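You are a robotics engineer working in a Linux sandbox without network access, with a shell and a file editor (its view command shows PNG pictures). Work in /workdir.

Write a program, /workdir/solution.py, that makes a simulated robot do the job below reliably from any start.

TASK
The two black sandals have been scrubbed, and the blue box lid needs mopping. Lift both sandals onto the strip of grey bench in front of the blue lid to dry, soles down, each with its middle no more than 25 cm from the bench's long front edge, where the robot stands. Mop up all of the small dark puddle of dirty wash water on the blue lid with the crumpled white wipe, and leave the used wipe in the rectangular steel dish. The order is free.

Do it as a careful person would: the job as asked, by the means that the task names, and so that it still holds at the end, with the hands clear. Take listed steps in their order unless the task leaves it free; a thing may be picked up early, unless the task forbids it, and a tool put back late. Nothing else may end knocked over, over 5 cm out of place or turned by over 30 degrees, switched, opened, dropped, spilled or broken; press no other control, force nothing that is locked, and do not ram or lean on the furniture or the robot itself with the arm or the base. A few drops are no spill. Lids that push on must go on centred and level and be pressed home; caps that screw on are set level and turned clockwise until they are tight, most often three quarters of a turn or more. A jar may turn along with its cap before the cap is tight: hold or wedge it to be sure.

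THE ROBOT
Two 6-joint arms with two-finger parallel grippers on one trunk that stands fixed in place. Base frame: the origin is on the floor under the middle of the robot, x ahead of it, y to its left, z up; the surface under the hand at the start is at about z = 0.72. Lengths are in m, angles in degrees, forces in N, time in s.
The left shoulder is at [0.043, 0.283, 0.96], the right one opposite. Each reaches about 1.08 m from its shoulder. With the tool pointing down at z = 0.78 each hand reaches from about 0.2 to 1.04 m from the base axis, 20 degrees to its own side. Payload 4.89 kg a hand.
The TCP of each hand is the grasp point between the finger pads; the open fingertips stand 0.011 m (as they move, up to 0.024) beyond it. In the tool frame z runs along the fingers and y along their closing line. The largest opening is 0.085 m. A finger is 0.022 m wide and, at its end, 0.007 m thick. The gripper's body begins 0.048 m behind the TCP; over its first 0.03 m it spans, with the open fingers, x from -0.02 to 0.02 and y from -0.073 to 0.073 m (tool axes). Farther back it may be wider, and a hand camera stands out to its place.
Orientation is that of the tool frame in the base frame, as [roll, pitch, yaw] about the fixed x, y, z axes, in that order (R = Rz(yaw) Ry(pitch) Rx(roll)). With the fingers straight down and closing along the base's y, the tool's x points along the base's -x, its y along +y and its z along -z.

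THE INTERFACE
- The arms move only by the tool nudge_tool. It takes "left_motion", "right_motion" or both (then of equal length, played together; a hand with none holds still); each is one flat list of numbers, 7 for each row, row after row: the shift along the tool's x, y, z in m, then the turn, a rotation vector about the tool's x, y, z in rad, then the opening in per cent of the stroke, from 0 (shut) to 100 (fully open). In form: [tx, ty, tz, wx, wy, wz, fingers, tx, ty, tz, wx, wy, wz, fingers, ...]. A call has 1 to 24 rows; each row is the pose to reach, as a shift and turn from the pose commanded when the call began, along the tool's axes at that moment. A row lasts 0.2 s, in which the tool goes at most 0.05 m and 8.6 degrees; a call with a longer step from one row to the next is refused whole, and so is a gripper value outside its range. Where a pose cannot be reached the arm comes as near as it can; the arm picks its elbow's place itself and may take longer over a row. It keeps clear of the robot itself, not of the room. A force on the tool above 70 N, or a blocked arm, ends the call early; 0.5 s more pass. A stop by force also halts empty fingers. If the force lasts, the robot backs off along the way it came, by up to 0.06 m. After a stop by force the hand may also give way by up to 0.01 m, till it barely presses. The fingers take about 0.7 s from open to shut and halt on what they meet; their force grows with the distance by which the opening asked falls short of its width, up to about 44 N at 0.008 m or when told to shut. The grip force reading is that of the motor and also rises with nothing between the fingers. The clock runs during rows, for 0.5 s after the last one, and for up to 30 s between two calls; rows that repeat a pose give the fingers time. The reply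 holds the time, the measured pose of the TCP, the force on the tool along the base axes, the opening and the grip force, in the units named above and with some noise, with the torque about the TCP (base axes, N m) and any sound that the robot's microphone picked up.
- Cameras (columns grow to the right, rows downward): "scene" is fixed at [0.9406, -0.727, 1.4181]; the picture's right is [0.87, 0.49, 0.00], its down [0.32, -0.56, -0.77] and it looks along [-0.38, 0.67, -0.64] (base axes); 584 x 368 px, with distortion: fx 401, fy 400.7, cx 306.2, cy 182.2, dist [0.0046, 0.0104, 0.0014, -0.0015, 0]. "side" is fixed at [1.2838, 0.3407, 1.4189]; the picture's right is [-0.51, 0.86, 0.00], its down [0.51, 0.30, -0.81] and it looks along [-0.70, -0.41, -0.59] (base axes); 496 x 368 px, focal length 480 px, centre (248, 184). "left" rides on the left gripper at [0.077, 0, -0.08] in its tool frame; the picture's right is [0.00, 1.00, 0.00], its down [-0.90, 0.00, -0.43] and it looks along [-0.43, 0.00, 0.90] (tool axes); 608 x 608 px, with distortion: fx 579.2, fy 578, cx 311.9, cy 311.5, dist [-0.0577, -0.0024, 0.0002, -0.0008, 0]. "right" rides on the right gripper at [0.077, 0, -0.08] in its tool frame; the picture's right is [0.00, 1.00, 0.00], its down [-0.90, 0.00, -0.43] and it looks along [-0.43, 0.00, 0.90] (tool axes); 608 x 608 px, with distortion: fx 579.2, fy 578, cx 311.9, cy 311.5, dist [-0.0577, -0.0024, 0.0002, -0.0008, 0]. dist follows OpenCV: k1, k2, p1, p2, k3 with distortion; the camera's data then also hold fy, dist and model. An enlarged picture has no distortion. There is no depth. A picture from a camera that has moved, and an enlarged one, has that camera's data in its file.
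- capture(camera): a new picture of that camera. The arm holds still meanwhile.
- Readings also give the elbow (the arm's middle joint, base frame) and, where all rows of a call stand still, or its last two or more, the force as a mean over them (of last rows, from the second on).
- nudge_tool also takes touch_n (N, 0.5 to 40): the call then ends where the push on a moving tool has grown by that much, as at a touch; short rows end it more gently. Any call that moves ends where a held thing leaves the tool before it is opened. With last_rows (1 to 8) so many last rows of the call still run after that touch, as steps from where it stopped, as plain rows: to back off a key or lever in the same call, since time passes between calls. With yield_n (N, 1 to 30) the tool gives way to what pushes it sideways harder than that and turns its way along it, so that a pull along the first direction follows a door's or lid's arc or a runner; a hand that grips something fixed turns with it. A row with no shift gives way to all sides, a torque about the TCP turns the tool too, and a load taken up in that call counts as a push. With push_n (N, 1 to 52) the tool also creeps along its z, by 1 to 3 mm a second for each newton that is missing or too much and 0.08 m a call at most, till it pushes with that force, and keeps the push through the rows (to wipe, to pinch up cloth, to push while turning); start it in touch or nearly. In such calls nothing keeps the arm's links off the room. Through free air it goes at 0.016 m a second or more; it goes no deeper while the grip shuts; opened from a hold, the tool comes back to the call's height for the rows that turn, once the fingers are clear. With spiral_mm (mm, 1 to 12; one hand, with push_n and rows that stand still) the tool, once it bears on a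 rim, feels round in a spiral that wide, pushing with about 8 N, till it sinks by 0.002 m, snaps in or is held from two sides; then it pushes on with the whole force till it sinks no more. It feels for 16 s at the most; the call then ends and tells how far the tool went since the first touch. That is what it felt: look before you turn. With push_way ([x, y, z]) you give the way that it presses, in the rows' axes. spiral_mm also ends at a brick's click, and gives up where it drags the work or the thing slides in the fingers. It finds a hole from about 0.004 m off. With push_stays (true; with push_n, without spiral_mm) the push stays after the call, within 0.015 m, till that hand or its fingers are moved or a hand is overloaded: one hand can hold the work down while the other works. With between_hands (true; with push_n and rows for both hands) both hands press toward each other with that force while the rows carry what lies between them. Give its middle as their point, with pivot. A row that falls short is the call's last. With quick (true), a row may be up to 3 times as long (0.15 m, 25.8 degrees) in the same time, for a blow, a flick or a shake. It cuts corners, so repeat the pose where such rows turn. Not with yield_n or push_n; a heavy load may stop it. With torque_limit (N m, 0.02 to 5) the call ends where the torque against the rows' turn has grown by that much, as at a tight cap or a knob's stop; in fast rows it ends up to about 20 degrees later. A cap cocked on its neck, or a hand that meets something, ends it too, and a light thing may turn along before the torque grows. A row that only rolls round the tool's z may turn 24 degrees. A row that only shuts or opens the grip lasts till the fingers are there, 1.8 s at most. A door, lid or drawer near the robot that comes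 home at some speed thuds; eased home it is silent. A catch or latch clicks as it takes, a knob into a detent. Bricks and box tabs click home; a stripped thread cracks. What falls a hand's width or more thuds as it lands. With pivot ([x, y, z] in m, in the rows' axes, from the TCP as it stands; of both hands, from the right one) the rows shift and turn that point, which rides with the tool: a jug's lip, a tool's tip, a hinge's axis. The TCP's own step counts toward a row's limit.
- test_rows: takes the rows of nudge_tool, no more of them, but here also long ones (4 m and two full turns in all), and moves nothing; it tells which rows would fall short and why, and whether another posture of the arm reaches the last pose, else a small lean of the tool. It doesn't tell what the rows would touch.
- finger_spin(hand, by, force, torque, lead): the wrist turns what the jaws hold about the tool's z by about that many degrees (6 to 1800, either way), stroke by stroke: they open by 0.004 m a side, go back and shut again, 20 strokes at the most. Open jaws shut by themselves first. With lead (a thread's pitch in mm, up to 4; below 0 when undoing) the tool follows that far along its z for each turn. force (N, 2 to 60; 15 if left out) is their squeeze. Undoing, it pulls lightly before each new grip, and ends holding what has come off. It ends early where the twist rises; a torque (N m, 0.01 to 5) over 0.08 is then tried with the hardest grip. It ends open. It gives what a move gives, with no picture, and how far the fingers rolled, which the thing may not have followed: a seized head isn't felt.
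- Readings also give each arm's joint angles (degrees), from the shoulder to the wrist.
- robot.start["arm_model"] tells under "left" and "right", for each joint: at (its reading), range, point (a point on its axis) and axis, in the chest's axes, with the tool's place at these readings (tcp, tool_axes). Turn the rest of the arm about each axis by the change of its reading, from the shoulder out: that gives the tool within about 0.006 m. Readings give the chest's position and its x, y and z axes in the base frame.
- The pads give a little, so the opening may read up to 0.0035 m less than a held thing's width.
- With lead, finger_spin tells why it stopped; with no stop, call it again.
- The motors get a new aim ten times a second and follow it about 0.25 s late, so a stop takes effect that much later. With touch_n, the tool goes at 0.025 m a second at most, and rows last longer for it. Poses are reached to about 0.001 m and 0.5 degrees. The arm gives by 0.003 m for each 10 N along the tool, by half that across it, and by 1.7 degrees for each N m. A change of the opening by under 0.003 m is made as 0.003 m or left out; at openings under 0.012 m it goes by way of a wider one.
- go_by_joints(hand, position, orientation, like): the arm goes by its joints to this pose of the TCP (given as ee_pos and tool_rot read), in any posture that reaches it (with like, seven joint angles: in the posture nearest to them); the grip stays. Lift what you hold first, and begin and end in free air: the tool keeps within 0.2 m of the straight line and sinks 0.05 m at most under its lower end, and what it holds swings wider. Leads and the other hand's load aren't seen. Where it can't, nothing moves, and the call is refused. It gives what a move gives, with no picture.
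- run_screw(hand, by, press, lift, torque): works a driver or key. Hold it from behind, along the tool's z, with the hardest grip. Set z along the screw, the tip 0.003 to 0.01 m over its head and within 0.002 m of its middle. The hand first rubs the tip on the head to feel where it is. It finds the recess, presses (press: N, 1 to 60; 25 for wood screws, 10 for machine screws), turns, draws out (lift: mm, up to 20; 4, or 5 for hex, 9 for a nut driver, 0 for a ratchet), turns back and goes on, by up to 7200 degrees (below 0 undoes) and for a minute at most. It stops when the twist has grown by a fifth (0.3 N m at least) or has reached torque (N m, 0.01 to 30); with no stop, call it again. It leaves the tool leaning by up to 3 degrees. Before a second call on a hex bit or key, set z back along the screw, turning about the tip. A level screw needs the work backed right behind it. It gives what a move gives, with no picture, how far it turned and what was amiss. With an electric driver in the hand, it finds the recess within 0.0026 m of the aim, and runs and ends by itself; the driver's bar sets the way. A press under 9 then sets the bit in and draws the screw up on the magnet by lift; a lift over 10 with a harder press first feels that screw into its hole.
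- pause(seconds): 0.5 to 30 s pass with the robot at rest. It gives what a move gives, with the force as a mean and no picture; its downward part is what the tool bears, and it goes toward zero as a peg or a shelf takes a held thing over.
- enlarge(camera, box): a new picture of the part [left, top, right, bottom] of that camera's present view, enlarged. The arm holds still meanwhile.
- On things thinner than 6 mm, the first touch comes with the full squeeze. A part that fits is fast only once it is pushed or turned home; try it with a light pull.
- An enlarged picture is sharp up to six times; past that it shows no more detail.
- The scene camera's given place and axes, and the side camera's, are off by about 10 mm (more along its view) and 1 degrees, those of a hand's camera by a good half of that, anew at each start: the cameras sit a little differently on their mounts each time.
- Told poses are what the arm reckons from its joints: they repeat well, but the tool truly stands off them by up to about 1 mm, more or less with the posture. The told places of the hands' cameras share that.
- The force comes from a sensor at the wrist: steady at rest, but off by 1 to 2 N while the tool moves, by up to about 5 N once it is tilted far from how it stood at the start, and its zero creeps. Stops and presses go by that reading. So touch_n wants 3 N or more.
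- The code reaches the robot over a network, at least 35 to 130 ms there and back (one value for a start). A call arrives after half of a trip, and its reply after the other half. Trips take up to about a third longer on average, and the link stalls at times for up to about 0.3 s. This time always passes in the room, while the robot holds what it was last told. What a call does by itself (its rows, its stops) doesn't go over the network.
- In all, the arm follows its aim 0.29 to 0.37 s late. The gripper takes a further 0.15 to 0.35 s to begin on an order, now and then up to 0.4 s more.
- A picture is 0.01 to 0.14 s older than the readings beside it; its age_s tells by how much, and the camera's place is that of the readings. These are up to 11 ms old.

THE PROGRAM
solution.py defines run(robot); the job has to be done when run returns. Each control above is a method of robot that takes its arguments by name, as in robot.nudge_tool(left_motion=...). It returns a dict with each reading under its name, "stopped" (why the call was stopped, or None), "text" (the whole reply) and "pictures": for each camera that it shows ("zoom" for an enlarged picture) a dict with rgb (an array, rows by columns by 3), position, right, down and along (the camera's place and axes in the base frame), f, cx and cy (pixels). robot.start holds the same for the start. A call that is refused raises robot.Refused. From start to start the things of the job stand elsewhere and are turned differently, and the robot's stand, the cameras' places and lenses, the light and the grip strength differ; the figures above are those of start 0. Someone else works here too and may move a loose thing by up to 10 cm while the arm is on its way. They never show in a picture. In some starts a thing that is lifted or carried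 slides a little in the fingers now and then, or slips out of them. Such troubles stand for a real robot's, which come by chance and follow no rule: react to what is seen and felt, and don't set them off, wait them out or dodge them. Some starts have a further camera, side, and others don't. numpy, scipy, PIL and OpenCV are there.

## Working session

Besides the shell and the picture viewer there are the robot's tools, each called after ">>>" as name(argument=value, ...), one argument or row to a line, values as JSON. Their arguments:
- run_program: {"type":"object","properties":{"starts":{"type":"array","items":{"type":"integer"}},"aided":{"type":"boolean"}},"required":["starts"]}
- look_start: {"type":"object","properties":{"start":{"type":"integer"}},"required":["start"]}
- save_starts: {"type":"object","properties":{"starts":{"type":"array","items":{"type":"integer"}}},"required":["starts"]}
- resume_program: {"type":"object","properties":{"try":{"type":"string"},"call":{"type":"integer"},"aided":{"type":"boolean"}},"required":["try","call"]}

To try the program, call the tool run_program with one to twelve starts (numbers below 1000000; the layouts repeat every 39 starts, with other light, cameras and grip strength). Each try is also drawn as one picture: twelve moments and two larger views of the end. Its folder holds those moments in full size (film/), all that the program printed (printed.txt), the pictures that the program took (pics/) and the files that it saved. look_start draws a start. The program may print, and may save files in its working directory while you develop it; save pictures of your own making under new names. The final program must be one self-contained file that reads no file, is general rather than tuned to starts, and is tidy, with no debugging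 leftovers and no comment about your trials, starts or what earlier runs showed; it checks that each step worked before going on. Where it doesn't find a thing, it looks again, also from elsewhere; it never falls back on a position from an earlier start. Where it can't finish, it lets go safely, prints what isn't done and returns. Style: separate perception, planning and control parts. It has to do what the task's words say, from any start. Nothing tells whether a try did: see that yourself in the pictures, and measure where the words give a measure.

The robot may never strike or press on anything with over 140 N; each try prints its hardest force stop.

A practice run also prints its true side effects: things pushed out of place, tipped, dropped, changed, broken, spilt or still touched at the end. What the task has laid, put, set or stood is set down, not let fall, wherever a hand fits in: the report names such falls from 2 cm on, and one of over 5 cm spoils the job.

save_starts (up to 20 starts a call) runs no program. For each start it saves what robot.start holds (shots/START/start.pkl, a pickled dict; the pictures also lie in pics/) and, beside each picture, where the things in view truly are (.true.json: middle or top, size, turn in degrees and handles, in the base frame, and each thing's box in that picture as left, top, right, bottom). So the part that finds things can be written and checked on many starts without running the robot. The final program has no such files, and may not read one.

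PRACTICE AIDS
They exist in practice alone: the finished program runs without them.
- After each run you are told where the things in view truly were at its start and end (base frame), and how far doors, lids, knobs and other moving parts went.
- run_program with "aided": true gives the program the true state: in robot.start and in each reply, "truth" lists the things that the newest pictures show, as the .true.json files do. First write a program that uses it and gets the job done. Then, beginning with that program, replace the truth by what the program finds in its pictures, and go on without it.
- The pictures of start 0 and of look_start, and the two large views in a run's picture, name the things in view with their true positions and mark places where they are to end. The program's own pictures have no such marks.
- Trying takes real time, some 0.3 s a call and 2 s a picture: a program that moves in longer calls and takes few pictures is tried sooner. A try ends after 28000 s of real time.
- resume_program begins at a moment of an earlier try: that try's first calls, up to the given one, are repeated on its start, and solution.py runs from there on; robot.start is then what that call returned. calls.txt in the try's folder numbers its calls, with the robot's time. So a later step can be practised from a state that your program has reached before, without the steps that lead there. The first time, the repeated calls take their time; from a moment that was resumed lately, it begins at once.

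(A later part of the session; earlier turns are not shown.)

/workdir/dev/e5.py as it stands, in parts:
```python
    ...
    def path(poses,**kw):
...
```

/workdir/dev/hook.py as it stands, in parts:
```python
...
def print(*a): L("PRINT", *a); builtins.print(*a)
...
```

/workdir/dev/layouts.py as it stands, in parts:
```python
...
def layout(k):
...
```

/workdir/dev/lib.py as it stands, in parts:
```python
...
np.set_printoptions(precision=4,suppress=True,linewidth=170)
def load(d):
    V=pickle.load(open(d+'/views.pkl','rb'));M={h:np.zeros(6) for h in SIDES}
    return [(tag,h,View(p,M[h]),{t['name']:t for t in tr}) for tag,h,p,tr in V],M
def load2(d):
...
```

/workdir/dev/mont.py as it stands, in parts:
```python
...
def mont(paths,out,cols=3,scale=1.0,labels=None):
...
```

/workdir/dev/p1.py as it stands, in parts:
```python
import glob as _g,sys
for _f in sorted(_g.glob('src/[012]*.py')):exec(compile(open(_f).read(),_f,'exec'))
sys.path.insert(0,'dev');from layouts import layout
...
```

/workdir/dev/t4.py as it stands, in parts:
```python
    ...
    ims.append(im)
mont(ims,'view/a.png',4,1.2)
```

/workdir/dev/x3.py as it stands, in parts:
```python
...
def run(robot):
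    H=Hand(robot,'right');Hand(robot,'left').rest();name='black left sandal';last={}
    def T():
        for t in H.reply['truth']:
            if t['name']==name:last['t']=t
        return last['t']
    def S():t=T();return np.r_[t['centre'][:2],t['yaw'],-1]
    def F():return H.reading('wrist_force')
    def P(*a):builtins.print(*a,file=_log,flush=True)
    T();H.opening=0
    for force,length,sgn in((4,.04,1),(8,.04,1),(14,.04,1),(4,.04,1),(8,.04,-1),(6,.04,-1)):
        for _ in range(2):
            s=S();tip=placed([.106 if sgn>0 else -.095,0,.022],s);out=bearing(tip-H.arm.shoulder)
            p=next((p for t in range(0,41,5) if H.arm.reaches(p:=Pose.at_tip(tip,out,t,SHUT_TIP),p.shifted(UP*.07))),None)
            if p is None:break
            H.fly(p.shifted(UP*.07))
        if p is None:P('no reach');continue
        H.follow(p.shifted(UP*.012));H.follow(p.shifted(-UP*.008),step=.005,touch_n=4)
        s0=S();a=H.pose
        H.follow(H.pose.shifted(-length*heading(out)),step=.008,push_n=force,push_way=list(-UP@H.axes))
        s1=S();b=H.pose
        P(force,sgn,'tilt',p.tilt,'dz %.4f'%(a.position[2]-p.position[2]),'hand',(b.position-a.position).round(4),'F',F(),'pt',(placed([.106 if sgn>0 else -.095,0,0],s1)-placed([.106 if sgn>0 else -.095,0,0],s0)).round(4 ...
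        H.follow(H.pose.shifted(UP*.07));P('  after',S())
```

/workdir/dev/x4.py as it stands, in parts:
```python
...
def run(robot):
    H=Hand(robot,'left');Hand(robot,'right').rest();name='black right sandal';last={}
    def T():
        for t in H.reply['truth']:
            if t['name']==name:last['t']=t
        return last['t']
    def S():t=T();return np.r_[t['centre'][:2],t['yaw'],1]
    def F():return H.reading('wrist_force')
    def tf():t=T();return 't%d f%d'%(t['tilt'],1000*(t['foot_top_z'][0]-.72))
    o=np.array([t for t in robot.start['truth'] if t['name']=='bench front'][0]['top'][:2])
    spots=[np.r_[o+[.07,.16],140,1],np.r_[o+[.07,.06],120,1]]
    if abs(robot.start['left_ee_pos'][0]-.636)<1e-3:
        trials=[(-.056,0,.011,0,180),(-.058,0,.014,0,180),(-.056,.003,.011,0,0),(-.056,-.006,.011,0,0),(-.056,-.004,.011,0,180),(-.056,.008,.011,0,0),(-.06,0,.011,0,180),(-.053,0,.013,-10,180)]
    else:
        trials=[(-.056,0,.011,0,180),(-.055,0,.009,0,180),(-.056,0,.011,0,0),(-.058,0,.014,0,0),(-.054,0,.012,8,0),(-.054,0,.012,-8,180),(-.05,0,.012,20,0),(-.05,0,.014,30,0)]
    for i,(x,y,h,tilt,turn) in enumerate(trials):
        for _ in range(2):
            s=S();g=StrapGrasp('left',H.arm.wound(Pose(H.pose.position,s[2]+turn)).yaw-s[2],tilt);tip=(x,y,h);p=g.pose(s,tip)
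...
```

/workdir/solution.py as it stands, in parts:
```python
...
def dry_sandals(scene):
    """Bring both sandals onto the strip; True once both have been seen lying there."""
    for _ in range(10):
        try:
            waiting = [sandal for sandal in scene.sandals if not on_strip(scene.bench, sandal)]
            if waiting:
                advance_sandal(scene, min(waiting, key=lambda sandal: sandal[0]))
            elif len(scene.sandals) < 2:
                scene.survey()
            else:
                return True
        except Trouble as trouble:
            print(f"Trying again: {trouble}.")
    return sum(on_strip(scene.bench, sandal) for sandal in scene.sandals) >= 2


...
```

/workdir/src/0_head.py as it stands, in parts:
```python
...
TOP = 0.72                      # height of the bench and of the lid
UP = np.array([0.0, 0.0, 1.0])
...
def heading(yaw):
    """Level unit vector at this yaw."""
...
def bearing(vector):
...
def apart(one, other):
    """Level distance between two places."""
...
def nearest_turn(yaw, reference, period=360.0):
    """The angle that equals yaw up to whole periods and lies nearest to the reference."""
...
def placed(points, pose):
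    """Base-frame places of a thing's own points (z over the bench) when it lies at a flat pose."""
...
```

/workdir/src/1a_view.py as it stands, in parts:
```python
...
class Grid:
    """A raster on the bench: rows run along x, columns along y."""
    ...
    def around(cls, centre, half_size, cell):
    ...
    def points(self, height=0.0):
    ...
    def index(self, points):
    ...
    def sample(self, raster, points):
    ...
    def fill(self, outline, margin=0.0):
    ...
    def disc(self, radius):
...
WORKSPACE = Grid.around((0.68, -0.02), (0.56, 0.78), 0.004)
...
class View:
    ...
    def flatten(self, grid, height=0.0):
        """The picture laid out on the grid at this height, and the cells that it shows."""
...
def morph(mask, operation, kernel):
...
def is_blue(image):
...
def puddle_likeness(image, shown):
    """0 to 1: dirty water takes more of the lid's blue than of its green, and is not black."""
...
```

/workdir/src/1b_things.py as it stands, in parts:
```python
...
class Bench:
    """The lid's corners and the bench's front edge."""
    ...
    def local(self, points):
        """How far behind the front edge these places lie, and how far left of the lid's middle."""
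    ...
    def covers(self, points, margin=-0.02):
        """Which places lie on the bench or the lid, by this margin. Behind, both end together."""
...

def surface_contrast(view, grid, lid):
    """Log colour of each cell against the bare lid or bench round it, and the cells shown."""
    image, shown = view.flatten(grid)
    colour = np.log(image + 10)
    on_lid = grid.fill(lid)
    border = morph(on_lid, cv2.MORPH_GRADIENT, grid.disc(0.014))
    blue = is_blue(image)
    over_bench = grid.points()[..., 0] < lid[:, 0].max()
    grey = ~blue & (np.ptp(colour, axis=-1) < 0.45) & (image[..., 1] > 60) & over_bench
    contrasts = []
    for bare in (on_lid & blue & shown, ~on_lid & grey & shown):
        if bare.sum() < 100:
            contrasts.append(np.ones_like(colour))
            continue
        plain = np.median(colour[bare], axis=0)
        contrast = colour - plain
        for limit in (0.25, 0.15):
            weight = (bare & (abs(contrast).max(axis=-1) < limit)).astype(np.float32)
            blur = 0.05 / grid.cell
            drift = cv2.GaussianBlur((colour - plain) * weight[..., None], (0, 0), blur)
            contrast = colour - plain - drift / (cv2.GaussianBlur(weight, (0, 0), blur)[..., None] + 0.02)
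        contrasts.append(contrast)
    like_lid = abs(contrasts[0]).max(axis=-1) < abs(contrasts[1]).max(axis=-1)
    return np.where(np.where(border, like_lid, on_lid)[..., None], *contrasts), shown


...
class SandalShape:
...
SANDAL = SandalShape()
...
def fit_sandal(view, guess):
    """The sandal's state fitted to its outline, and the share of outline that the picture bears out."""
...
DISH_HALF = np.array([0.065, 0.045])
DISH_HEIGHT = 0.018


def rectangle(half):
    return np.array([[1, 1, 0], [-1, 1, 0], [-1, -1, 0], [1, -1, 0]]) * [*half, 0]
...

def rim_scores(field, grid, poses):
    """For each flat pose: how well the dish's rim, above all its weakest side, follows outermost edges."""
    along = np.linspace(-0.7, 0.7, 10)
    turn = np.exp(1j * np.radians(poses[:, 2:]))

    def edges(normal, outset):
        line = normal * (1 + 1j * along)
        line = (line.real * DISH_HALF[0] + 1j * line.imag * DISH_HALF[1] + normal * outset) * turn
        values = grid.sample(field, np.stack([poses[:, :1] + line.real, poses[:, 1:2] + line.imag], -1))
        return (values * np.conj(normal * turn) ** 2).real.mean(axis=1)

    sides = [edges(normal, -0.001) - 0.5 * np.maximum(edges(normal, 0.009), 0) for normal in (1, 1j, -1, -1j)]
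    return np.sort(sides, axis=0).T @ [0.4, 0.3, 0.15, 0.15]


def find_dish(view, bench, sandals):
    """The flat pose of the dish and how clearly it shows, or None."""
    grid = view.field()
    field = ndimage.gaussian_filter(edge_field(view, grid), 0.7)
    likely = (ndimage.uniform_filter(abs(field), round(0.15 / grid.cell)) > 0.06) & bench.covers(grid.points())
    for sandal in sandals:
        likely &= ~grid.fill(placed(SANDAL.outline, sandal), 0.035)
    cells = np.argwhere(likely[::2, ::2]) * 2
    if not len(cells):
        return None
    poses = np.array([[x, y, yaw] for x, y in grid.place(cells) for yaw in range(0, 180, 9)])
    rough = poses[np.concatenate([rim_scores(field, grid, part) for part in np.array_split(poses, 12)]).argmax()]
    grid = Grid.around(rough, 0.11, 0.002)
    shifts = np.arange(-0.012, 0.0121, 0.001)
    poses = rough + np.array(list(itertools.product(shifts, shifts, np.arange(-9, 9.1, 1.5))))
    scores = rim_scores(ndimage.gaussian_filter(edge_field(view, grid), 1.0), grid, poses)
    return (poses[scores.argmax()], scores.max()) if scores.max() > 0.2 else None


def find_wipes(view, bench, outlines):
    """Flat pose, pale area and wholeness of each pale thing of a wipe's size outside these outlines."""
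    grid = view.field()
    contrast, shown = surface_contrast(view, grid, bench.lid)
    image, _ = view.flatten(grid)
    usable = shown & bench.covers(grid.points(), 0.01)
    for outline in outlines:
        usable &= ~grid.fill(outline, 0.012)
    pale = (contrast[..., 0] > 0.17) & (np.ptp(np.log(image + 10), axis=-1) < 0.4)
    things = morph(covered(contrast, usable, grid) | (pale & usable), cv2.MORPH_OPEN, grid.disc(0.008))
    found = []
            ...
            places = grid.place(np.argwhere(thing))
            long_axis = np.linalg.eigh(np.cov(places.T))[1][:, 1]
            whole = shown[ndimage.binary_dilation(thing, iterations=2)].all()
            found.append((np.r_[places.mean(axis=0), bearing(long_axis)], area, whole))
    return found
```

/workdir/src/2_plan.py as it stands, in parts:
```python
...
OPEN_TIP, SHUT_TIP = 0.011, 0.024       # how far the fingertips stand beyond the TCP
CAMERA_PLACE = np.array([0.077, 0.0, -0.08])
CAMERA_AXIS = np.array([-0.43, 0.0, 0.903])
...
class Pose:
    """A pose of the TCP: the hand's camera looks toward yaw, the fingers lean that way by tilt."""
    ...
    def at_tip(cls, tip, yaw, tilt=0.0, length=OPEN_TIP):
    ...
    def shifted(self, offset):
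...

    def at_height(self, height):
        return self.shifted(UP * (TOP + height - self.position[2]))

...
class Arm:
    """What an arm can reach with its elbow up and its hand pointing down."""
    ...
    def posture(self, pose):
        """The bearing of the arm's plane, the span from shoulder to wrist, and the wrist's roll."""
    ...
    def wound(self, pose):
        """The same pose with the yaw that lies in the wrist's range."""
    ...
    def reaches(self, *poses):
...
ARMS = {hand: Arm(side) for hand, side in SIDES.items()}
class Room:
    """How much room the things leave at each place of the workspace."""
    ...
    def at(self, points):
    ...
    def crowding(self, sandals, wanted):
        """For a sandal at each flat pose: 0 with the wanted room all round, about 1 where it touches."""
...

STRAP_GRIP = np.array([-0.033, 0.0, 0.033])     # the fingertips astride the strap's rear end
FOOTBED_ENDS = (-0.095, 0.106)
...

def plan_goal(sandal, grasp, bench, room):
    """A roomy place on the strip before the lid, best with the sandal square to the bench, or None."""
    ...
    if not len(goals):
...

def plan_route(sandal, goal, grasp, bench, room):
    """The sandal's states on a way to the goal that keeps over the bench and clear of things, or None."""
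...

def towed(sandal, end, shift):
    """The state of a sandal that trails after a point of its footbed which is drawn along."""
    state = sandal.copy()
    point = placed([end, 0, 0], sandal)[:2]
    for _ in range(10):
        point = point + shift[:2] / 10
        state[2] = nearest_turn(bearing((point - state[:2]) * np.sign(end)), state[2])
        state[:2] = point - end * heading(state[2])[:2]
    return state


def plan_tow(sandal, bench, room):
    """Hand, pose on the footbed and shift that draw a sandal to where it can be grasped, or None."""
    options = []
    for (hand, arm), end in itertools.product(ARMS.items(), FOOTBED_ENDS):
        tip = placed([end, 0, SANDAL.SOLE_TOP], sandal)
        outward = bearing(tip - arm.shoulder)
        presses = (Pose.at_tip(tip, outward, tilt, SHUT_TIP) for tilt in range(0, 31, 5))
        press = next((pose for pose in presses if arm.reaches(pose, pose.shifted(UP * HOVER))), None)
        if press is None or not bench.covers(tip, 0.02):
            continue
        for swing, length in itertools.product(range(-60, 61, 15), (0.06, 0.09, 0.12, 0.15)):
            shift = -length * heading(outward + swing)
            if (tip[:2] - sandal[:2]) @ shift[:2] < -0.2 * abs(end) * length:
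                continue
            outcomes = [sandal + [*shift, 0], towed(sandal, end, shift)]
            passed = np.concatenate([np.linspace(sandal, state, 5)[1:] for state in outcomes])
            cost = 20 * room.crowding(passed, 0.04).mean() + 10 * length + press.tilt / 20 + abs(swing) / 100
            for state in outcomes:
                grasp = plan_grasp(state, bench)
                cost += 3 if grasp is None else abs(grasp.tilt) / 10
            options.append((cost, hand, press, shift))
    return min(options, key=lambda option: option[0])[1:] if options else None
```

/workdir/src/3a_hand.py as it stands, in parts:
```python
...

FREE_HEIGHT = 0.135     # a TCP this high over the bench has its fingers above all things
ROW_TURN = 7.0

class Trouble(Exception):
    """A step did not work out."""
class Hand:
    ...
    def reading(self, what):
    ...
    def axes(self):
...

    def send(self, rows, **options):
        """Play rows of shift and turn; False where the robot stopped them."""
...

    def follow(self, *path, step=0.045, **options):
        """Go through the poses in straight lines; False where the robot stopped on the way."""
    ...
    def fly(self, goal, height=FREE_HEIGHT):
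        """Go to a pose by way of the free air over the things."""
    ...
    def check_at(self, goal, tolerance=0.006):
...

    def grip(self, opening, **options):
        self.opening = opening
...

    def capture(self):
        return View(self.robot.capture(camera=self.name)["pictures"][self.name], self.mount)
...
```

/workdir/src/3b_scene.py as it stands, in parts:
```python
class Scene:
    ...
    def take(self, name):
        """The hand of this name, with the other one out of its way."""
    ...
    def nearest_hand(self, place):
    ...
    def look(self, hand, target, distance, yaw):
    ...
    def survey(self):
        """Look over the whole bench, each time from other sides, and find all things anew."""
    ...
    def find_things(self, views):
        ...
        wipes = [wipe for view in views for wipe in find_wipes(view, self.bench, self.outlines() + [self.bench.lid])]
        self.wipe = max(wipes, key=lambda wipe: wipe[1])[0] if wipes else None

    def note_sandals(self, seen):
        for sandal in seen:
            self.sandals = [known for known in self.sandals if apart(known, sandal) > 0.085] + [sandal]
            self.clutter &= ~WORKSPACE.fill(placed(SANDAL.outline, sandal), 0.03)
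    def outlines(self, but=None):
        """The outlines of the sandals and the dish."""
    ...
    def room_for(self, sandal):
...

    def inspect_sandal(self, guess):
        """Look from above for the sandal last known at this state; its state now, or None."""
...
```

View /workdir/view/b.png

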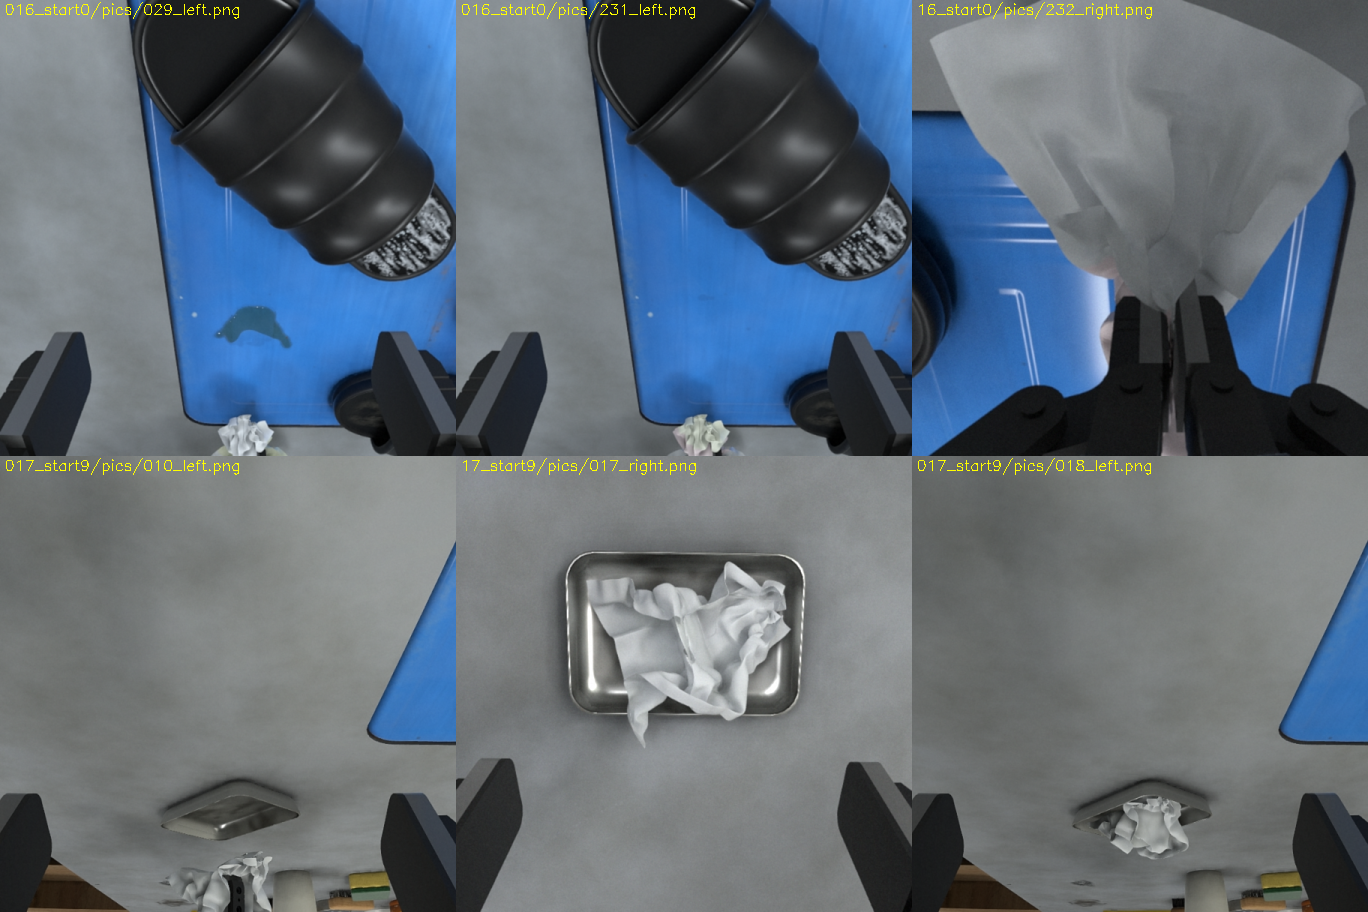

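```bash
cd /workdir && cp -r src /tmp/src_old && python3 - <<'E'
import re
p='src/2_plan.py';s=open(p).read()
head=s[:s.index('STRAP_GRIP =')]
head=head.replace('''    def at_height(self, height):''','''    def backed(self, distance):
        return self.shifted(-distance * self.axes[:, 2])

    def at_height(self, height):''')
body='''FOOTBED_ENDS = (-0.095, 0.102)
HOVER = 0.08
CARRY_LIFT = 0.03
GOAL_DEPTH = 0.17
STRIP_DEPTHS = (0.08, 0.225)


def on_strip(bench, sandal):
    depth, left = bench.local(sandal)
    return STRIP_DEPTHS[0] < depth < STRIP_DEPTHS[1] and abs(left) < bench.local(bench.lid)[1].max() - 0.03


@dataclass(frozen=True)
class SoleGrasp:
    """The jaws round the sole just behind the strap, the only place where they span a sandal.

    turn: the hand's yaw less the sandal's, a multiple of 180. lean: of the hand, away from the strap.
    """
    hand: str
    turn: float
    lean: float

    def pose(self, sandal):
        tip = placed([-0.057 + 0.0003 * self.lean, -0.0017 * sandal[3], 0.012], sandal)
        return Pose.at_tip(tip, sandal[2] + self.turn, self.lean * np.cos(np.radians(self.turn)))


def sole_grasps(sandal):
    """All grasps that the wrists allow, each with the span that it asks of its arm."""
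    for (hand, arm), turn, lean in itertools.product(ARMS.items(), (0, 180), range(0, 21, 5)):
        pose = arm.wound(SoleGrasp(hand, turn, lean).pose(sandal))
        _, span, roll = arm.posture(pose)
        if abs(roll) < arm.ROLL_LIMIT and (turn == 0 or lean <= 10):
            yield SoleGrasp(hand, pose.yaw - sandal[2], lean), max(span, arm.posture(pose.backed(HOVER))[1])


def plan_grasp(sandal, room):
    """A nearly upright grasp, well within reach and with room for the fingers, or None."""
    if room.at(placed([[-0.057, 0.06, 0], [-0.057, -0.06, 0]], sandal)).min() < 0.012:
        return None
    options = [(20 * span + abs(grasp.lean - 7) / 5 + abs(ARMS[grasp.hand].posture(grasp.pose(sandal))[2]) / 60, grasp)
               for grasp, span in sole_grasps(sandal) if Arm.SPAN[0] < span < Arm.SPAN[1]]
    return min(options, key=lambda option: option[0])[1] if options else None


'''
goal=s[s.index('def plan_goal'):s.index('def towed')]
tow='''def towed(sandal, end, shift):
    """The state of a sandal that is drawn along by one end of its footbed and trails after it."""
    state = sandal.copy()
    for _ in range(10):
        stay = placed([end - 0.04 * np.sign(end), 0, 0], state)
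        point = placed([end, 0, 0], state) + shift / 10
        state[2] = nearest_turn(bearing((point - stay) * np.sign(end)), state[2])
        state[:2] = (point - end * heading(state[2]))[:2]
    return state


def plan_tow(sandal, bench, room):
    """Hand, pose on the footbed and shift that bring a sandal nearer to being grasped, or None."""
    options = []
    for (hand, arm), end in itertools.product(ARMS.items(), FOOTBED_ENDS):
        tip = placed([end, 0, SANDAL.SOLE_TOP], sandal)
        outward = bearing(tip - arm.shoulder)
        presses = (Pose.at_tip(tip, outward, tilt, SHUT_TIP) for tilt in range(0, 36, 5))
        press = next((pose for pose in presses if arm.reaches(pose, pose.shifted(UP * HOVER))), None)
        if press is None or not bench.covers(tip, 0.02):
            continue
        for way, length in itertools.product(bench.front[2] + np.arange(105, 256, 15), (0.04, 0.07)):
            shift = length * heading(way)
            if (tip[:2] - sandal[:2]) @ shift[:2] < -0.2 * abs(end) * length or not arm.reaches(press.shifted(shift)):
                continue
            outcomes = [sandal + [*(0.7 * shift), 0], towed(sandal, end, 0.8 * shift)]
            passed = np.concatenate([np.linspace(sandal, state, 5)[1:] for state in outcomes])
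            excess = [min(span for _, span in sole_grasps(state)) - Arm.SPAN[1] + 0.01 for state in outcomes]
            cost = (5 * room.crowding(passed, 0.03).mean() + 40 * np.maximum(excess, 0).mean()
                    + 5 * length + press.tilt / 100)
            options.append((cost, hand, press, shift))
    return min(options, key=lambda option: option[0])[1:] if options else None


WIPE_RADIUS = 0.06
WIPE_CARRY = 0.068      # height of the TCP that keeps a pinched wipe just off the bench and the dish


def plan_upright(arm, place, closing, room, yaw_now):
    """An upright pose over a place with the jaws closing along this bearing and room for the camera."""
    yaws = nearest_turn(closing + 90, yaw_now, 180) + np.array([0, 180])
    poses = [arm.wound(Pose(np.r_[place[:2], TOP + WIPE_CARRY], yaw)) for yaw in yaws]

    def cost(pose):
        camera = pose.position + pose.axes @ CAMERA_PLACE
        return abs(pose.yaw - yaw_now) / 180 + 60 * max(0.07 - room.at(camera[None])[0], 0)

    return min((pose for pose in poses if arm.reaches(pose)), key=cost, default=None)


def plan_pinch(arm, wipe, dish, room, yaw_now):
    """Pose and opening that gather the wipe lengthwise, the fingers clear of things and of the dish's rim."""
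    grid = Grid.around(dish, 0.3, 0.002)
    rim = morph(grid.fill(placed(rectangle(DISH_HALF - 0.004), dish)), cv2.MORPH_GRADIENT, grid.disc(0.008))
    shifts = np.arange(-0.04, 0.041, 0.01)
    options = itertools.product(shifts, shifts, range(-90, 90, 15), (100, 70, 45))
    for dx, dy, turn, opening in sorted(options, key=lambda o: 1500 * np.hypot(*o[:2]) + abs(o[2]) / 3 - o[3] / 2):
        pinch = wipe + [dx, dy, turn]
        reach = 0.000425 * opening + 0.007
        swept = placed([[x, y, 0] for x in np.linspace(-reach, reach, 11) for y in (-0.011, 0.011)], pinch)
        if room.at(swept).min() > 0.02 and not grid.sample(rim.astype(float), swept).any():
            pose = plan_upright(arm, pinch, pinch[2], room, yaw_now)
            if pose is not None:
                return pose, opening
    return None


def plan_carry_height(start, end, room):
    """How high to take the wipe from one place to another: low where nothing stands in the way."""
    return WIPE_CARRY if room.at(np.linspace(start, end, 30)[1:-1]).min() > WIPE_RADIUS - 0.01 else FREE_HEIGHT


class DabPlanner:
    """Learns which parts of the held wipe still soak up water, and aims those at what is left."""

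    def __init__(self, grid):
        self.grid = grid
        self.offsets = Grid.around((0, 0), WIPE_RADIUS, grid.cell).points()[..., :2]
        radius = np.linalg.norm(self.offsets, axis=-1)
        self.hope = 0.3 * np.exp(-0.5 * (radius / 0.02) ** 2) + 0.1 * (radius < 0.045)
        self.soaked, self.met = np.zeros((2, *radius.shape))

    def aim(self, wet):
        soaked, met = (ndimage.gaussian_filter(raster, 0.002 / self.grid.cell) for raster in (self.soaked, self.met))
        gains = signal.correlate(wet, (soaked + 0.3 * self.hope) / (met + 0.3), "same", "fft")
        return self.grid.place(np.unravel_index(gains.argmax(), gains.shape))

    def learn(self, place, before, after):
        before, after = (self.grid.sample(wet, place + self.offsets) for wet in (before, after))
        self.soaked = 0.9 * self.soaked + before - after
        self.met = 0.9 * self.met + before
'''
head=head.replace('CAMERA_PLACE = np','FREE_HEIGHT = 0.135                     # a TCP this high over the bench has its fingers above all things\nCAMERA_PLACE = np')
open(p,'w').write(head+body+goal+tow)

p='src/3a_hand.py';s=open(p).read()
s=s.replace("FREE_HEIGHT = 0.135     # a TCP this high over the bench has its fingers above all things\n","")
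s=s.replace('''    def capture(self):''','''    def load(self):
        """Force and torque on the resting hand, along the tool's axes."""
        self.send(np.zeros((2, 6)))
        return np.r_[self.reading("wrist_force") @ self.axes, self.reading("ft_torque") @ self.axes]

    def capture(self):''')
open(p,'w').write(s)

p='src/1b_things.py';s=open(p).read()
s=s.replace('''def surface_contrast(view, grid, lid):''','''def local_mean(raster, mask, blur):
    """The mean of the raster's masked cells round each cell; it fades to 0 far from them."""
    weight = mask.astype(np.float32).reshape(mask.shape + (1,) * (raster.ndim - 2))
    return (cv2.GaussianBlur(raster * weight, (0, 0), blur)
            / (cv2.GaussianBlur(weight, (0, 0), blur).reshape(weight.shape) + 0.01))


def surface_contrast(view, grid, lid):''')
s=s.replace('''            weight = (bare & (abs(contrast).max(axis=-1) < limit)).astype(np.float32)
            blur = 0.05 / grid.cell
            drift = cv2.GaussianBlur((colour - plain) * weight[..., None], (0, 0), blur)
            contrast = colour - plain - drift / (cv2.GaussianBlur(weight, (0, 0), blur)[..., None] + 0.02)
''','''            calm = bare & (abs(contrast).max(axis=-1) < limit)
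            contrast = colour - plain - local_mean(colour - plain, calm, 0.05 / grid.cell)
''')
s=s.replace("def rim_scores(field, grid, poses):","def rim_scores(field, grid, poses, beyond):").replace("edges(normal, 0.009)","edges(normal, beyond)")
s=s.replace("rim_scores(field, grid, part) for part in np.array_split(poses, 12)]).argmax()]","rim_scores(field, grid, part, 0.009) for part in np.array_split(poses, 12)]).argmax()]")
s=s.replace("Grid.around(rough, 0.11, 0.002)","Grid.around(rough, 0.11, 0.0008)").replace("np.arange(-0.012, 0.0121, 0.001)","np.arange(-0.015, 0.0151, 0.001)")
s=s.replace("1.0), grid, poses)","1.0), grid, poses, 0.004)")
s=s.replace('''            long_axis = np.linalg.eigh(np.cov(places.T))[1][:, 1]
''','''            axes = np.linalg.eigh(np.cov(places.T))[1]
            middle = axes @ np.percentile(places @ axes, [1, 99], axis=0).mean(axis=0)
''').replace("np.r_[places.mean(axis=0), bearing(long_axis)]","np.r_[middle, bearing(axes[:, 1])]")
s+='''

class WaterGauge:
    """Tells how wet the lid is by comparing pictures from one pose with the first one taken there."""
    FAINTEST, DEEPEST = 0.06, 0.55      # loss of log blue under a film and under standing water

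    def __init__(self, view, grid, lid):
        self.grid = grid
        image, shown = view.flatten(grid)
        self.usable = morph(grid.fill(lid) & shown, cv2.MORPH_ERODE, grid.disc(0.01))
        water = morph(puddle_likeness(image, self.usable) > 0.4, cv2.MORPH_OPEN, grid.disc(0.003))
        water = morph(ndimage.binary_fill_holes(water), cv2.MORPH_DILATE, grid.disc(0.006))
        bare = self.usable & ~water & is_blue(image)
        blue = np.log(image[..., 2])
        plain = np.median(blue[bare]) if bare.any() else 0.0
        self.dry = np.where(water, plain + local_mean(blue - plain, bare, 0.014 / grid.cell), blue)
        self.clarity = (bare | water).mean()

    def wetness(self, view):
        """For each cell, from 0 (dry) to 1 (standing water)."""
        loss = cv2.GaussianBlur(self.dry - np.log(view.flatten(self.grid)[0][..., 2]), (0, 0), 0.8)
        loss -= np.percentile(loss[self.usable], 35)
        shade = 0.0
        for limit in (0.15, 0.08, 0.04):
            shade = local_mean(loss, self.usable & (abs(loss - shade) < limit), 0.016 / self.grid.cell)
        loss -= shade
        return np.minimum(loss / self.DEEPEST, 1) * (loss > self.FAINTEST) * self.usable
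'''
open(p,'w').write(s)
E
cat > src/3c_sandals.py <<'E'


def dry_sandals(scene):
    """Bring both sandals onto the strip; True once both have been seen lying there."""
    for _ in range(20):
        try:
            waiting = [sandal for sandal in scene.sandals if not on_strip(scene.bench, sandal)]
            if waiting:
                advance_sandal(scene, min(waiting, key=lambda sandal: sandal[0]))
            elif len(scene.sandals) < 2 and scene.surveys < 5:
                scene.survey()
            else:
                break
        except Trouble as trouble:
            print(f"Trying again: {trouble}.")
    return sum(on_strip(scene.bench, sandal) for sandal in scene.sandals) >= 2


def advance_sandal(scene, guess):
    """Lift a sandal onto the strip, or first draw it toward a place where it can be grasped."""
    sandal = scene.inspect_sandal(guess)
    if sandal is None or on_strip(scene.bench, sandal):
        return
    room = scene.room_for(sandal)
    grasp = plan_grasp(sandal, room)
    if grasp is None:
        sandal[:] = tow_sandal(scene, sandal, room)
    else:
        sandal[:] = lift_sandal(scene, sandal, grasp, room)
        scene.inspect_sandal(sandal)


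def approach_sandal(hand, hover, sandal):
    """Go to a pose just over the sandal and have a last look before the hand goes down."""
    hand.fly(hover)
    hand.check_at(hover)
    state, quality = fit_sandal(hand.capture(), sandal)
    if quality < 0.5 or apart(state, sandal) > 0.012 or abs(state[2] - sandal[2]) > 6:
        raise Trouble("the sandal is no longer where it was seen")


def tow_sandal(scene, sandal, room):
    """Draw a sandal nearer with the fingertips on its footbed; where it should lie afterwards."""
    plan = plan_tow(sandal, scene.bench, room)
    if plan is None:
        raise Trouble("a sandal lies out of reach")
    name, press, shift = plan
    hand = scene.take(name)
    approach_sandal(hand, press.shifted(UP * HOVER), sandal)
    hand.grip(0)
    hand.follow(press.shifted(-UP * 0.01), step=0.006, touch_n=4)
    on_footbed = abs(hand.pose.position[2] - press.position[2]) < 0.008
    if on_footbed:
        hand.follow(hand.pose.shifted(shift), step=0.008, push_n=5, push_way=list(-UP @ hand.axes))
    hand.follow(hand.pose.shifted(UP * HOVER))
    hand.grip(100)
    return sandal + [*(0.8 * shift), 0] if on_footbed else sandal


def lift_sandal(scene, sandal, grasp, room):
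    """Carry a sandal to the strip, low over the bench; where it should lie afterwards."""
    goal = plan_goal(sandal, grasp, scene.bench, room)
    route = None if goal is None else plan_route(sandal, goal, grasp, scene.bench, room)
    if route is None:
        raise Trouble("there is no free way to the strip")
    hand = scene.take(grasp.hand)
    approach_sandal(hand, grasp.pose(sandal).backed(HOVER), sandal)
    get_round_sole(hand, grasp.pose(sandal))
    hand.grip(0)
    for state, step in zip(route, (0.01, 0.025, 0.025)):
        if not holds_sandal(hand) or not hand.follow(grasp.pose(state).shifted(UP * CARRY_LIFT), step=step):
            break
    pose = hand.pose
    state = np.r_[0, 0, pose.yaw - grasp.turn, sandal[3]]
    state[:2] = (pose.position - grasp.pose(state).position)[:2]
    if holds_sandal(hand):
        hand.follow(grasp.pose(state).shifted(UP * 0.001), step=0.006, touch_n=12)
    else:
        print("The sandal is not in the fingers.")
    hand.grip(100)
    hand.follow(hand.pose.backed(HOVER), step=0.015)
    return state


def get_round_sole(hand, pose):
    """Lower the open jaws, which just span the sole; where a finger lands on it, move over to that side."""
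    hover = pose.backed(HOVER)
    for _ in range(4):
        if not hand.follow(pose.backed(0.018), step=0.008, touch_n=6):
            break
        free = hand.load()
        hand.follow(pose, step=0.005)
        load = hand.load() - free
        if abs(load[3]) < 0.2 and np.linalg.norm(hand.pose.position - pose.position) < 0.005:
            return
        pose = pose.shifted(-0.002 * np.sign(load[3]) * pose.axes[:, 1])
        hand.follow(hand.pose.backed(0.025))
    hand.follow(hover)
    raise Trouble("the fingers did not get round the sole")


def holds_sandal(hand):
    return 0.04 < hand.width < 0.08
E
cat > src/3d_wipe.py <<'E'


DAB_HEIGHT = SHUT_TIP + 0.0022      # the wipe just touches: a firmer dab or a stroke spreads the water
DRY_AREA = 3e-6                     # m2 of standing water, or as much in thin films, that count as nothing
MOST_DABS = 60


class Mop:
    """The wipe, in one hand or on the bench."""

    def __init__(self, scene):
        self.scene = scene
        self.hand = None
        self.gripped = False

    @property
    def held(self):
        return self.gripped and self.hand.width > 0.0009

    def fetch(self):
        """Find the wipe and pinch it up, unless it is in the fingers."""
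        for _ in range(6):
            if self.held:
                return
            try:
                self.let_go()
                self.pinch(self.scene.inspect_wipe())
            except Trouble as trouble:
                print(f"Trying again: {trouble}.")
        if not self.held:
            raise Trouble("the wipe could not be picked up")

    def pinch(self, wipe):
        scene = self.scene
        hand = self.hand = scene.take(self.hand.name) if self.hand else scene.nearest_hand(wipe)
        plan = plan_pinch(hand.arm, wipe, scene.dish, scene.room_over_dish(), hand.pose.yaw)
        if plan is None:
            raise Trouble("there is no room to pinch the wipe")
        pose, opening = plan
        hand.fly(pose.at_height(0.11))
        if any(whole and apart(seen, wipe) > 0.035 for seen, _, whole in scene.wipes_in(hand.capture())):
            raise Trouble("the wipe is no longer where it was seen")
        hand.opening = opening
        hand.follow(pose.at_height(0.055))
        hand.follow(pose.at_height(0.0), step=0.005, touch_n=4)
        if hand.pose.position[2] > TOP + 0.034:
            raise Trouble("the fingers met something above the wipe")
        hand.grip(opening * 2 / 3, opening / 3, 0, push_n=4)
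        self.gripped = True
        hand.follow(pose, step=0.015)
        if not self.held:
            raise Trouble("the wipe did not come up")

    def carry(self, goal):
        hand = self.hand
        goal = hand.arm.wound(goal)
        height = plan_carry_height(hand.pose.position, goal.position, self.scene.room_over_dish())
        hand.follow(hand.pose.at_height(height), goal.at_height(height), goal, step=0.03)
        if not self.held:
            raise Trouble("the wipe slipped out of the fingers")
        hand.check_at(goal)

    def dab(self, place, aside):
        """Rest the wipe on the lid at this place for a while, and bring it back aside."""
        down = Pose(np.r_[place, TOP + DAB_HEIGHT], self.hand.pose.yaw)
        lowering = [down.shifted(UP * rise) for rise in (0.036, 0.024, 0.012, 0.004)]
        if self.hand.follow(*lowering, *[down] * 15):
            self.hand.follow(*lowering[2::-2], self.hand.arm.wound(aside))
        self.carry(aside) if apart(self.hand.pose.position, aside.position) > 0.01 or not self.held else None

    def let_go(self):
        """Leave the fingers empty and open, and the wipe lying where the hand is."""
        if self.hand is None or self.hand.opening == 100:
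            return
        hand = self.hand
        if self.held:
            hand.follow(hand.pose.at_height(SHUT_TIP - 0.004), step=0.005, touch_n=4)
        self.gripped = False
        hand.grip(max(25, hand.opening))
        hand.follow(hand.pose.at_height(0.1), step=0.015)
        hand.grip(100)


class PuddleWatch:
    """The free hand's camera, looking at the puddle from two sides in turn."""

    def __init__(self, scene, mop):
        self.mop = mop
        self.hand = next(hand for hand in scene.hands.values() if hand is not mop.hand)
        self.grid = Grid.around(scene.puddle, 0.085, 0.001)
        centre = np.r_[scene.puddle, TOP]
        outward = scene.bench.front[2] + 90 * self.hand.arm.side
        self.aside = Pose(centre - 0.15 * heading(outward) + UP * WIPE_CARRY, outward)
        mop.carry(self.aside)
        self.posts = []
        for swing in (30, 5, -20):
            way = outward + swing * self.hand.arm.side
            pose = Pose(centre + 0.21 * heading(way) + UP * 0.24, way + 180, 5)
            self.hand.fly(pose)
            self.posts.append((pose, WaterGauge(self.hand.capture(), self.grid, scene.bench.lid)))
        self.posts = sorted(self.posts, key=lambda post: -post[1].clarity)[:2]

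    def wetness(self):
        pose, gauge = self.posts[0]
        if apart(self.hand.pose.position, pose.position) > 0.002:
            self.hand.fly(pose)
        return gauge.wetness(self.hand.capture())

    def is_dry(self, wet):
        return wet.sum() * self.grid.cell ** 2 < DRY_AREA

    def change_sides(self):
        self.posts.reverse()


def mop_puddle(scene, mop):
    """Dab at the water till none shows from either side; True then."""
    watch = planner = None
    dabs = 0
    for _ in range(6):
        try:
            mop.fetch()
            watch = watch or PuddleWatch(scene, mop)
            mop.carry(watch.aside)
            planner = DabPlanner(watch.grid)
            wet = watch.wetness()
            while dabs < MOST_DABS:
                if watch.is_dry(wet):
                    watch.change_sides()
                    wet = watch.wetness()
                    if watch.is_dry(wet):
                        return True
                place = planner.aim(wet)
                dabs += 1
                mop.dab(place, watch.aside)
                before, wet = wet, watch.wetness()
                planner.learn(place, before, wet)
            return False
        except Trouble as trouble:
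            print(f"Trying again: {trouble}.")
    return False


def stow_wipe(scene, mop):
    """Lay the wipe in the dish; True once it has been seen lying there."""
    for _ in range(4):
        try:
            mop.fetch()
            hand = scene.take(mop.hand.name)
            pose = plan_upright(hand.arm, scene.dish, scene.dish[2] + 90, scene.room_over_dish(), hand.pose.yaw)
            if pose is None:
                raise Trouble("the dish lies out of reach")
            mop.carry(pose)
            mop.let_go()
            scene.wipe = np.r_[pose.position[:2], scene.dish[2]]
            if scene.wipe_in_dish():
                return True
            mop.pinch(scene.wipe)
        except Trouble as trouble:
            print(f"Trying again: {trouble}.")
    return False
E
python3 - <<'E'
p='/workdir/src/3a_hand.py';s=open(p).read()
old=s[s.index("    def send("):s.index("    def follow(")]
new='''    def send(self, rows, openings=None, **options):
        """Play rows of shift and turn; False where the robot stopped them."""
        openings = openings or [self.opening] * len(rows)
        motion = [float(value) for row, opening in zip(rows, openings) for value in (*row, opening)]
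        self.reply = self.robot.nudge_tool(**{f"{self.name}_motion": motion}, **options)
        return not self.reply["stopped"]

'''
s=s.replace(old,new)
old=s[s.index("    def grip("):s.index("    def load(")]
new='''    def grip(self, *openings, **options):
        """Take the jaws through these openings, in per cent, and keep them at the last."""
        self.opening = openings[-1]
        for _ in range(3):
            if self.send(np.zeros((len(openings) + 1, 6)), [*openings, self.opening], **options):
                return
            openings = [self.opening]

'''
s=s.replace(old,new);open(p,'w').write(s)
p='/workdir/src/3b_scene.py';s=open(p).read()
s=s.replace('''    def inspect_sandal(''','''    def room_over_dish(self):
        """The room that the things leave which are taller than the dish."""
        return Room(self.clutter, [placed(SANDAL.outline, sandal) for sandal in self.sandals])

    def wipes_in(self, view):
        return [wipe for wipe in find_wipes(view, self.bench, self.outlines())
                if WORKSPACE.sample(ndimage.maximum_filter(self.clutter, 9), wipe[0][None])[0] == 0]

    def inspect_sandal(''')
s=s.replace('''        self.wipe = max(wipes, key=lambda wipe: wipe[1])[0] if wipes else None
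''','''        self.wipe = max(wipes, key=lambda wipe: wipe[1])[0] if wipes else None
        for thing, half in ((self.dish, DISH_HALF), (self.wipe, WIPE_HALF)):
            if thing is not None:
                self.clutter &= ~WORKSPACE.fill(placed(rectangle(half), thing), 0.025)
''')
s+='''
    def close_views(self, thing):
        """Views of a thing from above, each from another side and from farther off than the last."""
        for distance, turn in ((0.36, 0), (0.45, 90), (0.55, -90)):
            hand = self.nearest_hand(thing)
            yield self.look(hand, thing, distance, hand.pose.yaw + turn)

    def inspect_dish(self):
        while True:
            for view in () if self.dish is None else self.close_views(self.dish):
                dish = find_dish(view, self.bench, self.sandals)
                if dish is not None and dish[1] > DISH_GOOD_FIT:
                    self.dish = dish[0]
                    return view
            self.search("the dish")

    def inspect_wipe(self):
        while True:
            for view in () if self.wipe is None else self.close_views(self.wipe):
                wipe = max(self.wipes_in(view), key=lambda wipe: wipe[1], default=None)
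                if wipe is not None:
                    self.wipe = wipe[0]
                    if wipe[2]:
                        return self.wipe
            self.search("the wipe")

    def search(self, what):
        if self.surveys >= 5:
            raise Trouble(f"{what} was not found")
        self.survey()

    def wipe_in_dish(self):
        view = self.inspect_dish()
        return not self.wipes_in(view) and apart(self.wipe, self.dish) < 0.03
'''
open(p,'w').write(s)
p='/workdir/src/1b_things.py';s=open(p).read()
s=s.replace("DISH_HEIGHT = 0.018\n","DISH_HEIGHT = 0.018\nDISH_GOOD_FIT = 0.25\nWIPE_HALF = np.array([0.09, 0.06])\n");open(p,'w').write(s)
E
cat > /tmp/a.py <<'E'
exec(open('dev/lib.py').read())
exec(open('src/2_plan.py').read())
V,bench,cl,_=load2('runs/020_start3')
for tag,h,v,T in V:
    if 'look' not in tag:continue
    t=T.get('steel dish for used swabs');d=find_dish(v,bench,[])
    if d:print(tag[:30],h,(d[0][:2]-t['centre'][:2]).round(4),round(nearest_turn(d[0][2]-t['yaw'],0,180),1),round(d[1],2))
print(find_wipes(V[-1][2],bench,[]))
E
python3 /tmp/a.py
```

```text
look/survey/run left [0.2337 0.4667] -70.5 0.21
look/survey/run left [0.4385 0.1085] 4.5 0.21
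look/survey/run right [-0.0024  0.0003] 1.5 0.63
look/survey/run right [0.5015 0.047 ] -84.0 0.34
look/inspect_sandal/g left [-0.0011  0.3788] 27.0 0.36
look/inspect_sandal/g left [0.0234 0.3618] 28.5 0.34
look/inspect_sandal/g left [0.022  0.3579] 27.0 0.33
look/inspect_sandal/g left [0.0299 0.3304] 25.5 0.27
look/inspect_sandal/g left [0.0467 0.3149] 25.5 0.28
look/inspect_sandal/g left [0.0481 0.3174] 27.0 0.33
look/inspect_sandal/g left [-0.0452  0.4032] 43.5 0.33
look/inspect_sandal/g right [0.5017 0.0443] -81.0 0.35
look/inspect_sandal/g right [0.5017 0.0451] -79.5 0.35
look/inspect_sandal/g right [0.5008 0.0452] -79.5 0.34
look/inspect_sandal/g right [0.5009 0.045 ] -79.5 0.33
look/inspect_sandal/g right [0.5015 0.045 ] -79.5 0.34
look/inspect_sandal/g right [0.5015 0.0448] -79.5 0.34
look/run/run right [-0.0009 -0.0009] 0.0 0.57
[(array([ 0.8038, -0.2963, 86.1197]), np.float64(0.013359999999999999), np.True_)]
```

```bash
cd /workdir && sed -i 's/DISH_GOOD_FIT = 0.25/DISH_GOOD_FIT = 0.33/' src/1b_things.py && cat > dev/p2.py <<'E'
import glob as _g,sys,time
for _f in sorted(_g.glob('src/[012]*.py')):exec(compile(open(_f).read(),_f,'exec'))
sys.path.insert(0,'dev');from layouts import layout;from mont import mont
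np.set_printoptions(precision=3,suppress=True,linewidth=200)
ims=[]
for k in map(int,sys.argv[1:]) if sys.argv[1:] else range(26):
    T=layout(k);o=np.array(T['bench front']['top'][:2])-[.378,.12];P=WORKSPACE.points()[...,:2]-o
    cl=np.zeros(WORKSPACE.shape,bool)
    for x,y,r in((.918,.08,.055),(.93,.192,.025),(.885,.342,.05),(.61,-.62,.04),(.75,-.66,.05)):cl|=np.hypot(P[...,0]-x,P[...,1]-y)<r
    cl|=(abs(P[...,0]-.72)<.09)&(abs(P[...,1]-.4)<.008);cl|=(abs(P[...,0]-.44)<.016)&(abs(P[...,1]-.5)<.078)
    bench=Bench(np.array([[.6,-.15],[.6,.45],[.99,.45],[.99,-.15]])+o,np.r_[o+[.24,.15],0])
    S=[np.r_[T[n]['centre'][:2],T[n]['yaw'],h] for n,h in(('black right sandal',1),('black left sandal',-1))]
    d=T['steel dish for used swabs'];d=np.r_[d['centre'][:2],d['yaw']];w=np.r_[o+[.757,-.394],84]
    fixed=[placed(rectangle(DISH_HALF),d),placed(rectangle(WIPE_HALF),w),placed(rectangle((.025,.025)),[*(o+[.681,.03]),0])]
    Z=2;im=cv2.resize((255-80*cl).astype('u1'),None,fx=Z/1.5,fy=Z/1.5);im=np.dstack([im]*3)
    def draw(pts,c):cv2.polylines(im,[(WORKSPACE.index(pts)[:,::-1]*Z/1.5).astype('i4')],True,c,1)
    for f in fixed+[bench.lid]:draw(f,(200,100,0))
    out='%d'%k
    for i in np.argsort([s[0] for s in S]):
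        for it in range(6):
            s=S[i];room=Room(cl,fixed+[placed(SANDAL.outline,S[1-i])]);g=plan_grasp(s,room);draw(placed(SANDAL.outline,s),(0,0,0) if it==0 else(0,0,255))
            if g is None:
                pl=plan_tow(s,bench,room)
                if pl is None:out+=' NOTOW';break
                h,press,sh=pl;end=(press.position+press.axes[:,2]*SHUT_TIP-[*s[:2],0])@heading(s[2]);S[i]=towed(s,end,.75*sh)
                out+=' tow(%s %s t%d %d %.2f)'%(h[0],'toe' if end>0 else 'heel',press.tilt,bearing(sh),np.linalg.norm(sh));continue
            goal=plan_goal(s,g,bench,room);r=None if goal is None else plan_route(s,goal,g,bench,room)
            out+=' LIFT(%s %d l%d) %s'%(g.hand[0],g.turn,g.lean,'NONE' if r is None else goal[:3])
            if r is not None:S[i]=goal;draw(placed(SANDAL.outline,r[1]),(200,200,200));draw(placed(SANDAL.outline,goal),(0,160,0))
            break
    print(out);ims.append(im[:330,60:470][::-1,::-1])
mont(ims,'view/a.png',5,.9)
E
time python3 dev/p2.py
```

```text
0 LIFT(l -180 l5) [  0.41   0.27 180.  ] tow(l toe t0 165 0.07) LIFT(r -180 l0) [  0.41   0.05 180.  ]
1 LIFT(l -180 l5) [  0.41   0.32 180.  ] tow(l toe t0 -149 0.07) tow(l toe t0 165 0.04) LIFT(r 180 l0) [   0.41    0.1  -180.  ]
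2 LIFT(l -180 l5) [  0.46   0.37 180.  ] tow(l toe t0 -149 0.07) tow(l toe t0 165 0.07) tow(l toe t0 180 0.07) LIFT(r 180 l0) [   0.46    0.15 -180.  ]
3 LIFT(l -180 l5) [  0.46   0.37 180.  ] tow(l toe t10 105 0.07) tow(r heel t15 -149 0.07) LIFT(r 0 l15) [0.46 0.15 0.  ]
4 LIFT(l -180 l5) [  0.41   0.32 180.  ] tow(l toe t0 180 0.07) tow(l toe t0 150 0.04) LIFT(r 180 l5) [   0.41    0.1  -180.  ]
5 LIFT(l -180 l5) [  0.41   0.37 180.  ] LIFT(l 0 l10) [0.41 0.17 0.  ]
6 LIFT(l -180 l5) [  0.41   0.32 180.  ] tow(l toe t0 150 0.07) LIFT(r -180 l0) [  0.41   0.1  180.  ]
7 LIFT(l -180 l5) [  0.41   0.32 180.  ] LIFT(r 0 l10) [0.41 0.1  0.  ]
8 LIFT(l -180 l5) [  0.41   0.32 180.  ] LIFT(r 0 l10) [0.41 0.1  0.  ]
9 LIFT(l -180 l5) [  0.41   0.27 180.  ] LIFT(r 0 l10) [0.41 0.05 0.  ]
10 LIFT(l -180 l5) [  0.46   0.37 180.  ] tow(l toe t0 135 0.07) tow(l toe t0 -149 0.07) tow(l toe t0 -165 0.07) LIFT(l 180 l5) [   0.46    0.21 -180.  ]
11 LIFT(l -180 l5) [  0.41   0.32 180.  ] tow(l toe t0 165 0.07) LIFT(r -180 l0) [  0.41   0.1  180.  ]
12 LIFT(l -180 l5) [  0.41   0.27 180.  ] LIFT(r -180 l0) [  0.41   0.05 180.  ]
13 LIFT(l -180 l5) [  0.41   0.27 180.  ] tow(l toe t0 -165 0.04) LIFT(r 180 l5) [   0.41    0.05 -180.  ]
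14 LIFT(l -180 l5) [  0.41   0.32 180.  ] tow(l toe t0 150 0.07) LIFT(r -180 l0) [  0.41   0.1  180.  ]
15 LIFT(l -180 l5) [  0.41   0.32 180.  ] tow(l toe t0 135 0.04) LIFT(r -180 l0) [  0.41   0.1  180.  ]
16 LIFT(l -180 l5) [  0.41   0.37 180.  ] tow(l toe t0 105 0.07) LIFT(r -180 l0) [  0.41   0.15 180.  ]
17 LIFT(l 180 l5) [   0.41    0.37 -180.  ] tow(r heel t10 -149 0.07) LIFT(r 0 l10) [0.41 0.15 0.  ]
18 LIFT(l -180 l5) [  0.41   0.32 180.  ] tow(l toe t0 180 0.07) tow(l toe t0 105 0.04) LIFT(r -180 l0) [  0.41   0.1  180.  ]
19 LIFT(l -180 l5) [  0.41   0.32 180.  ] tow(l toe t0 135 0.07) LIFT(r -180 l0) [  0.41   0.1  180.  ]
20 LIFT(l -180 l5) [  0.41   0.32 180.  ] LIFT(r 0 l10) [0.41 0.1  0.  ]
21 LIFT(l -180 l5) [  0.41   0.27 180.  ] LIFT(l 0 l10) [0.41 0.11 0.  ]
22 LIFT(l -180 l5) [  0.46   0.32 180.  ] tow(l toe t0 180 0.07) tow(l toe t0 -165 0.07) LIFT(r 180 l0) [   0.46    0.1  -180.  ]
23 LIFT(l -180 l5) [  0.46   0.37 180.  ] LIFT(l 0 l10) [0.46 0.21 0.  ]
24 LIFT(l -180 l5) [  0.41   0.27 180.  ] tow(l toe t0 -165 0.07) LIFT(r 180 l0) [   0.41    0.05 -180.  ]
25 LIFT(l -180 l5) [  0.41   0.32 180.  ] LIFT(r 0 l20) [0.41 0.1  0.  ]
real	0m19.030s
user	0m18.798s
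sys	0m0.170s
```

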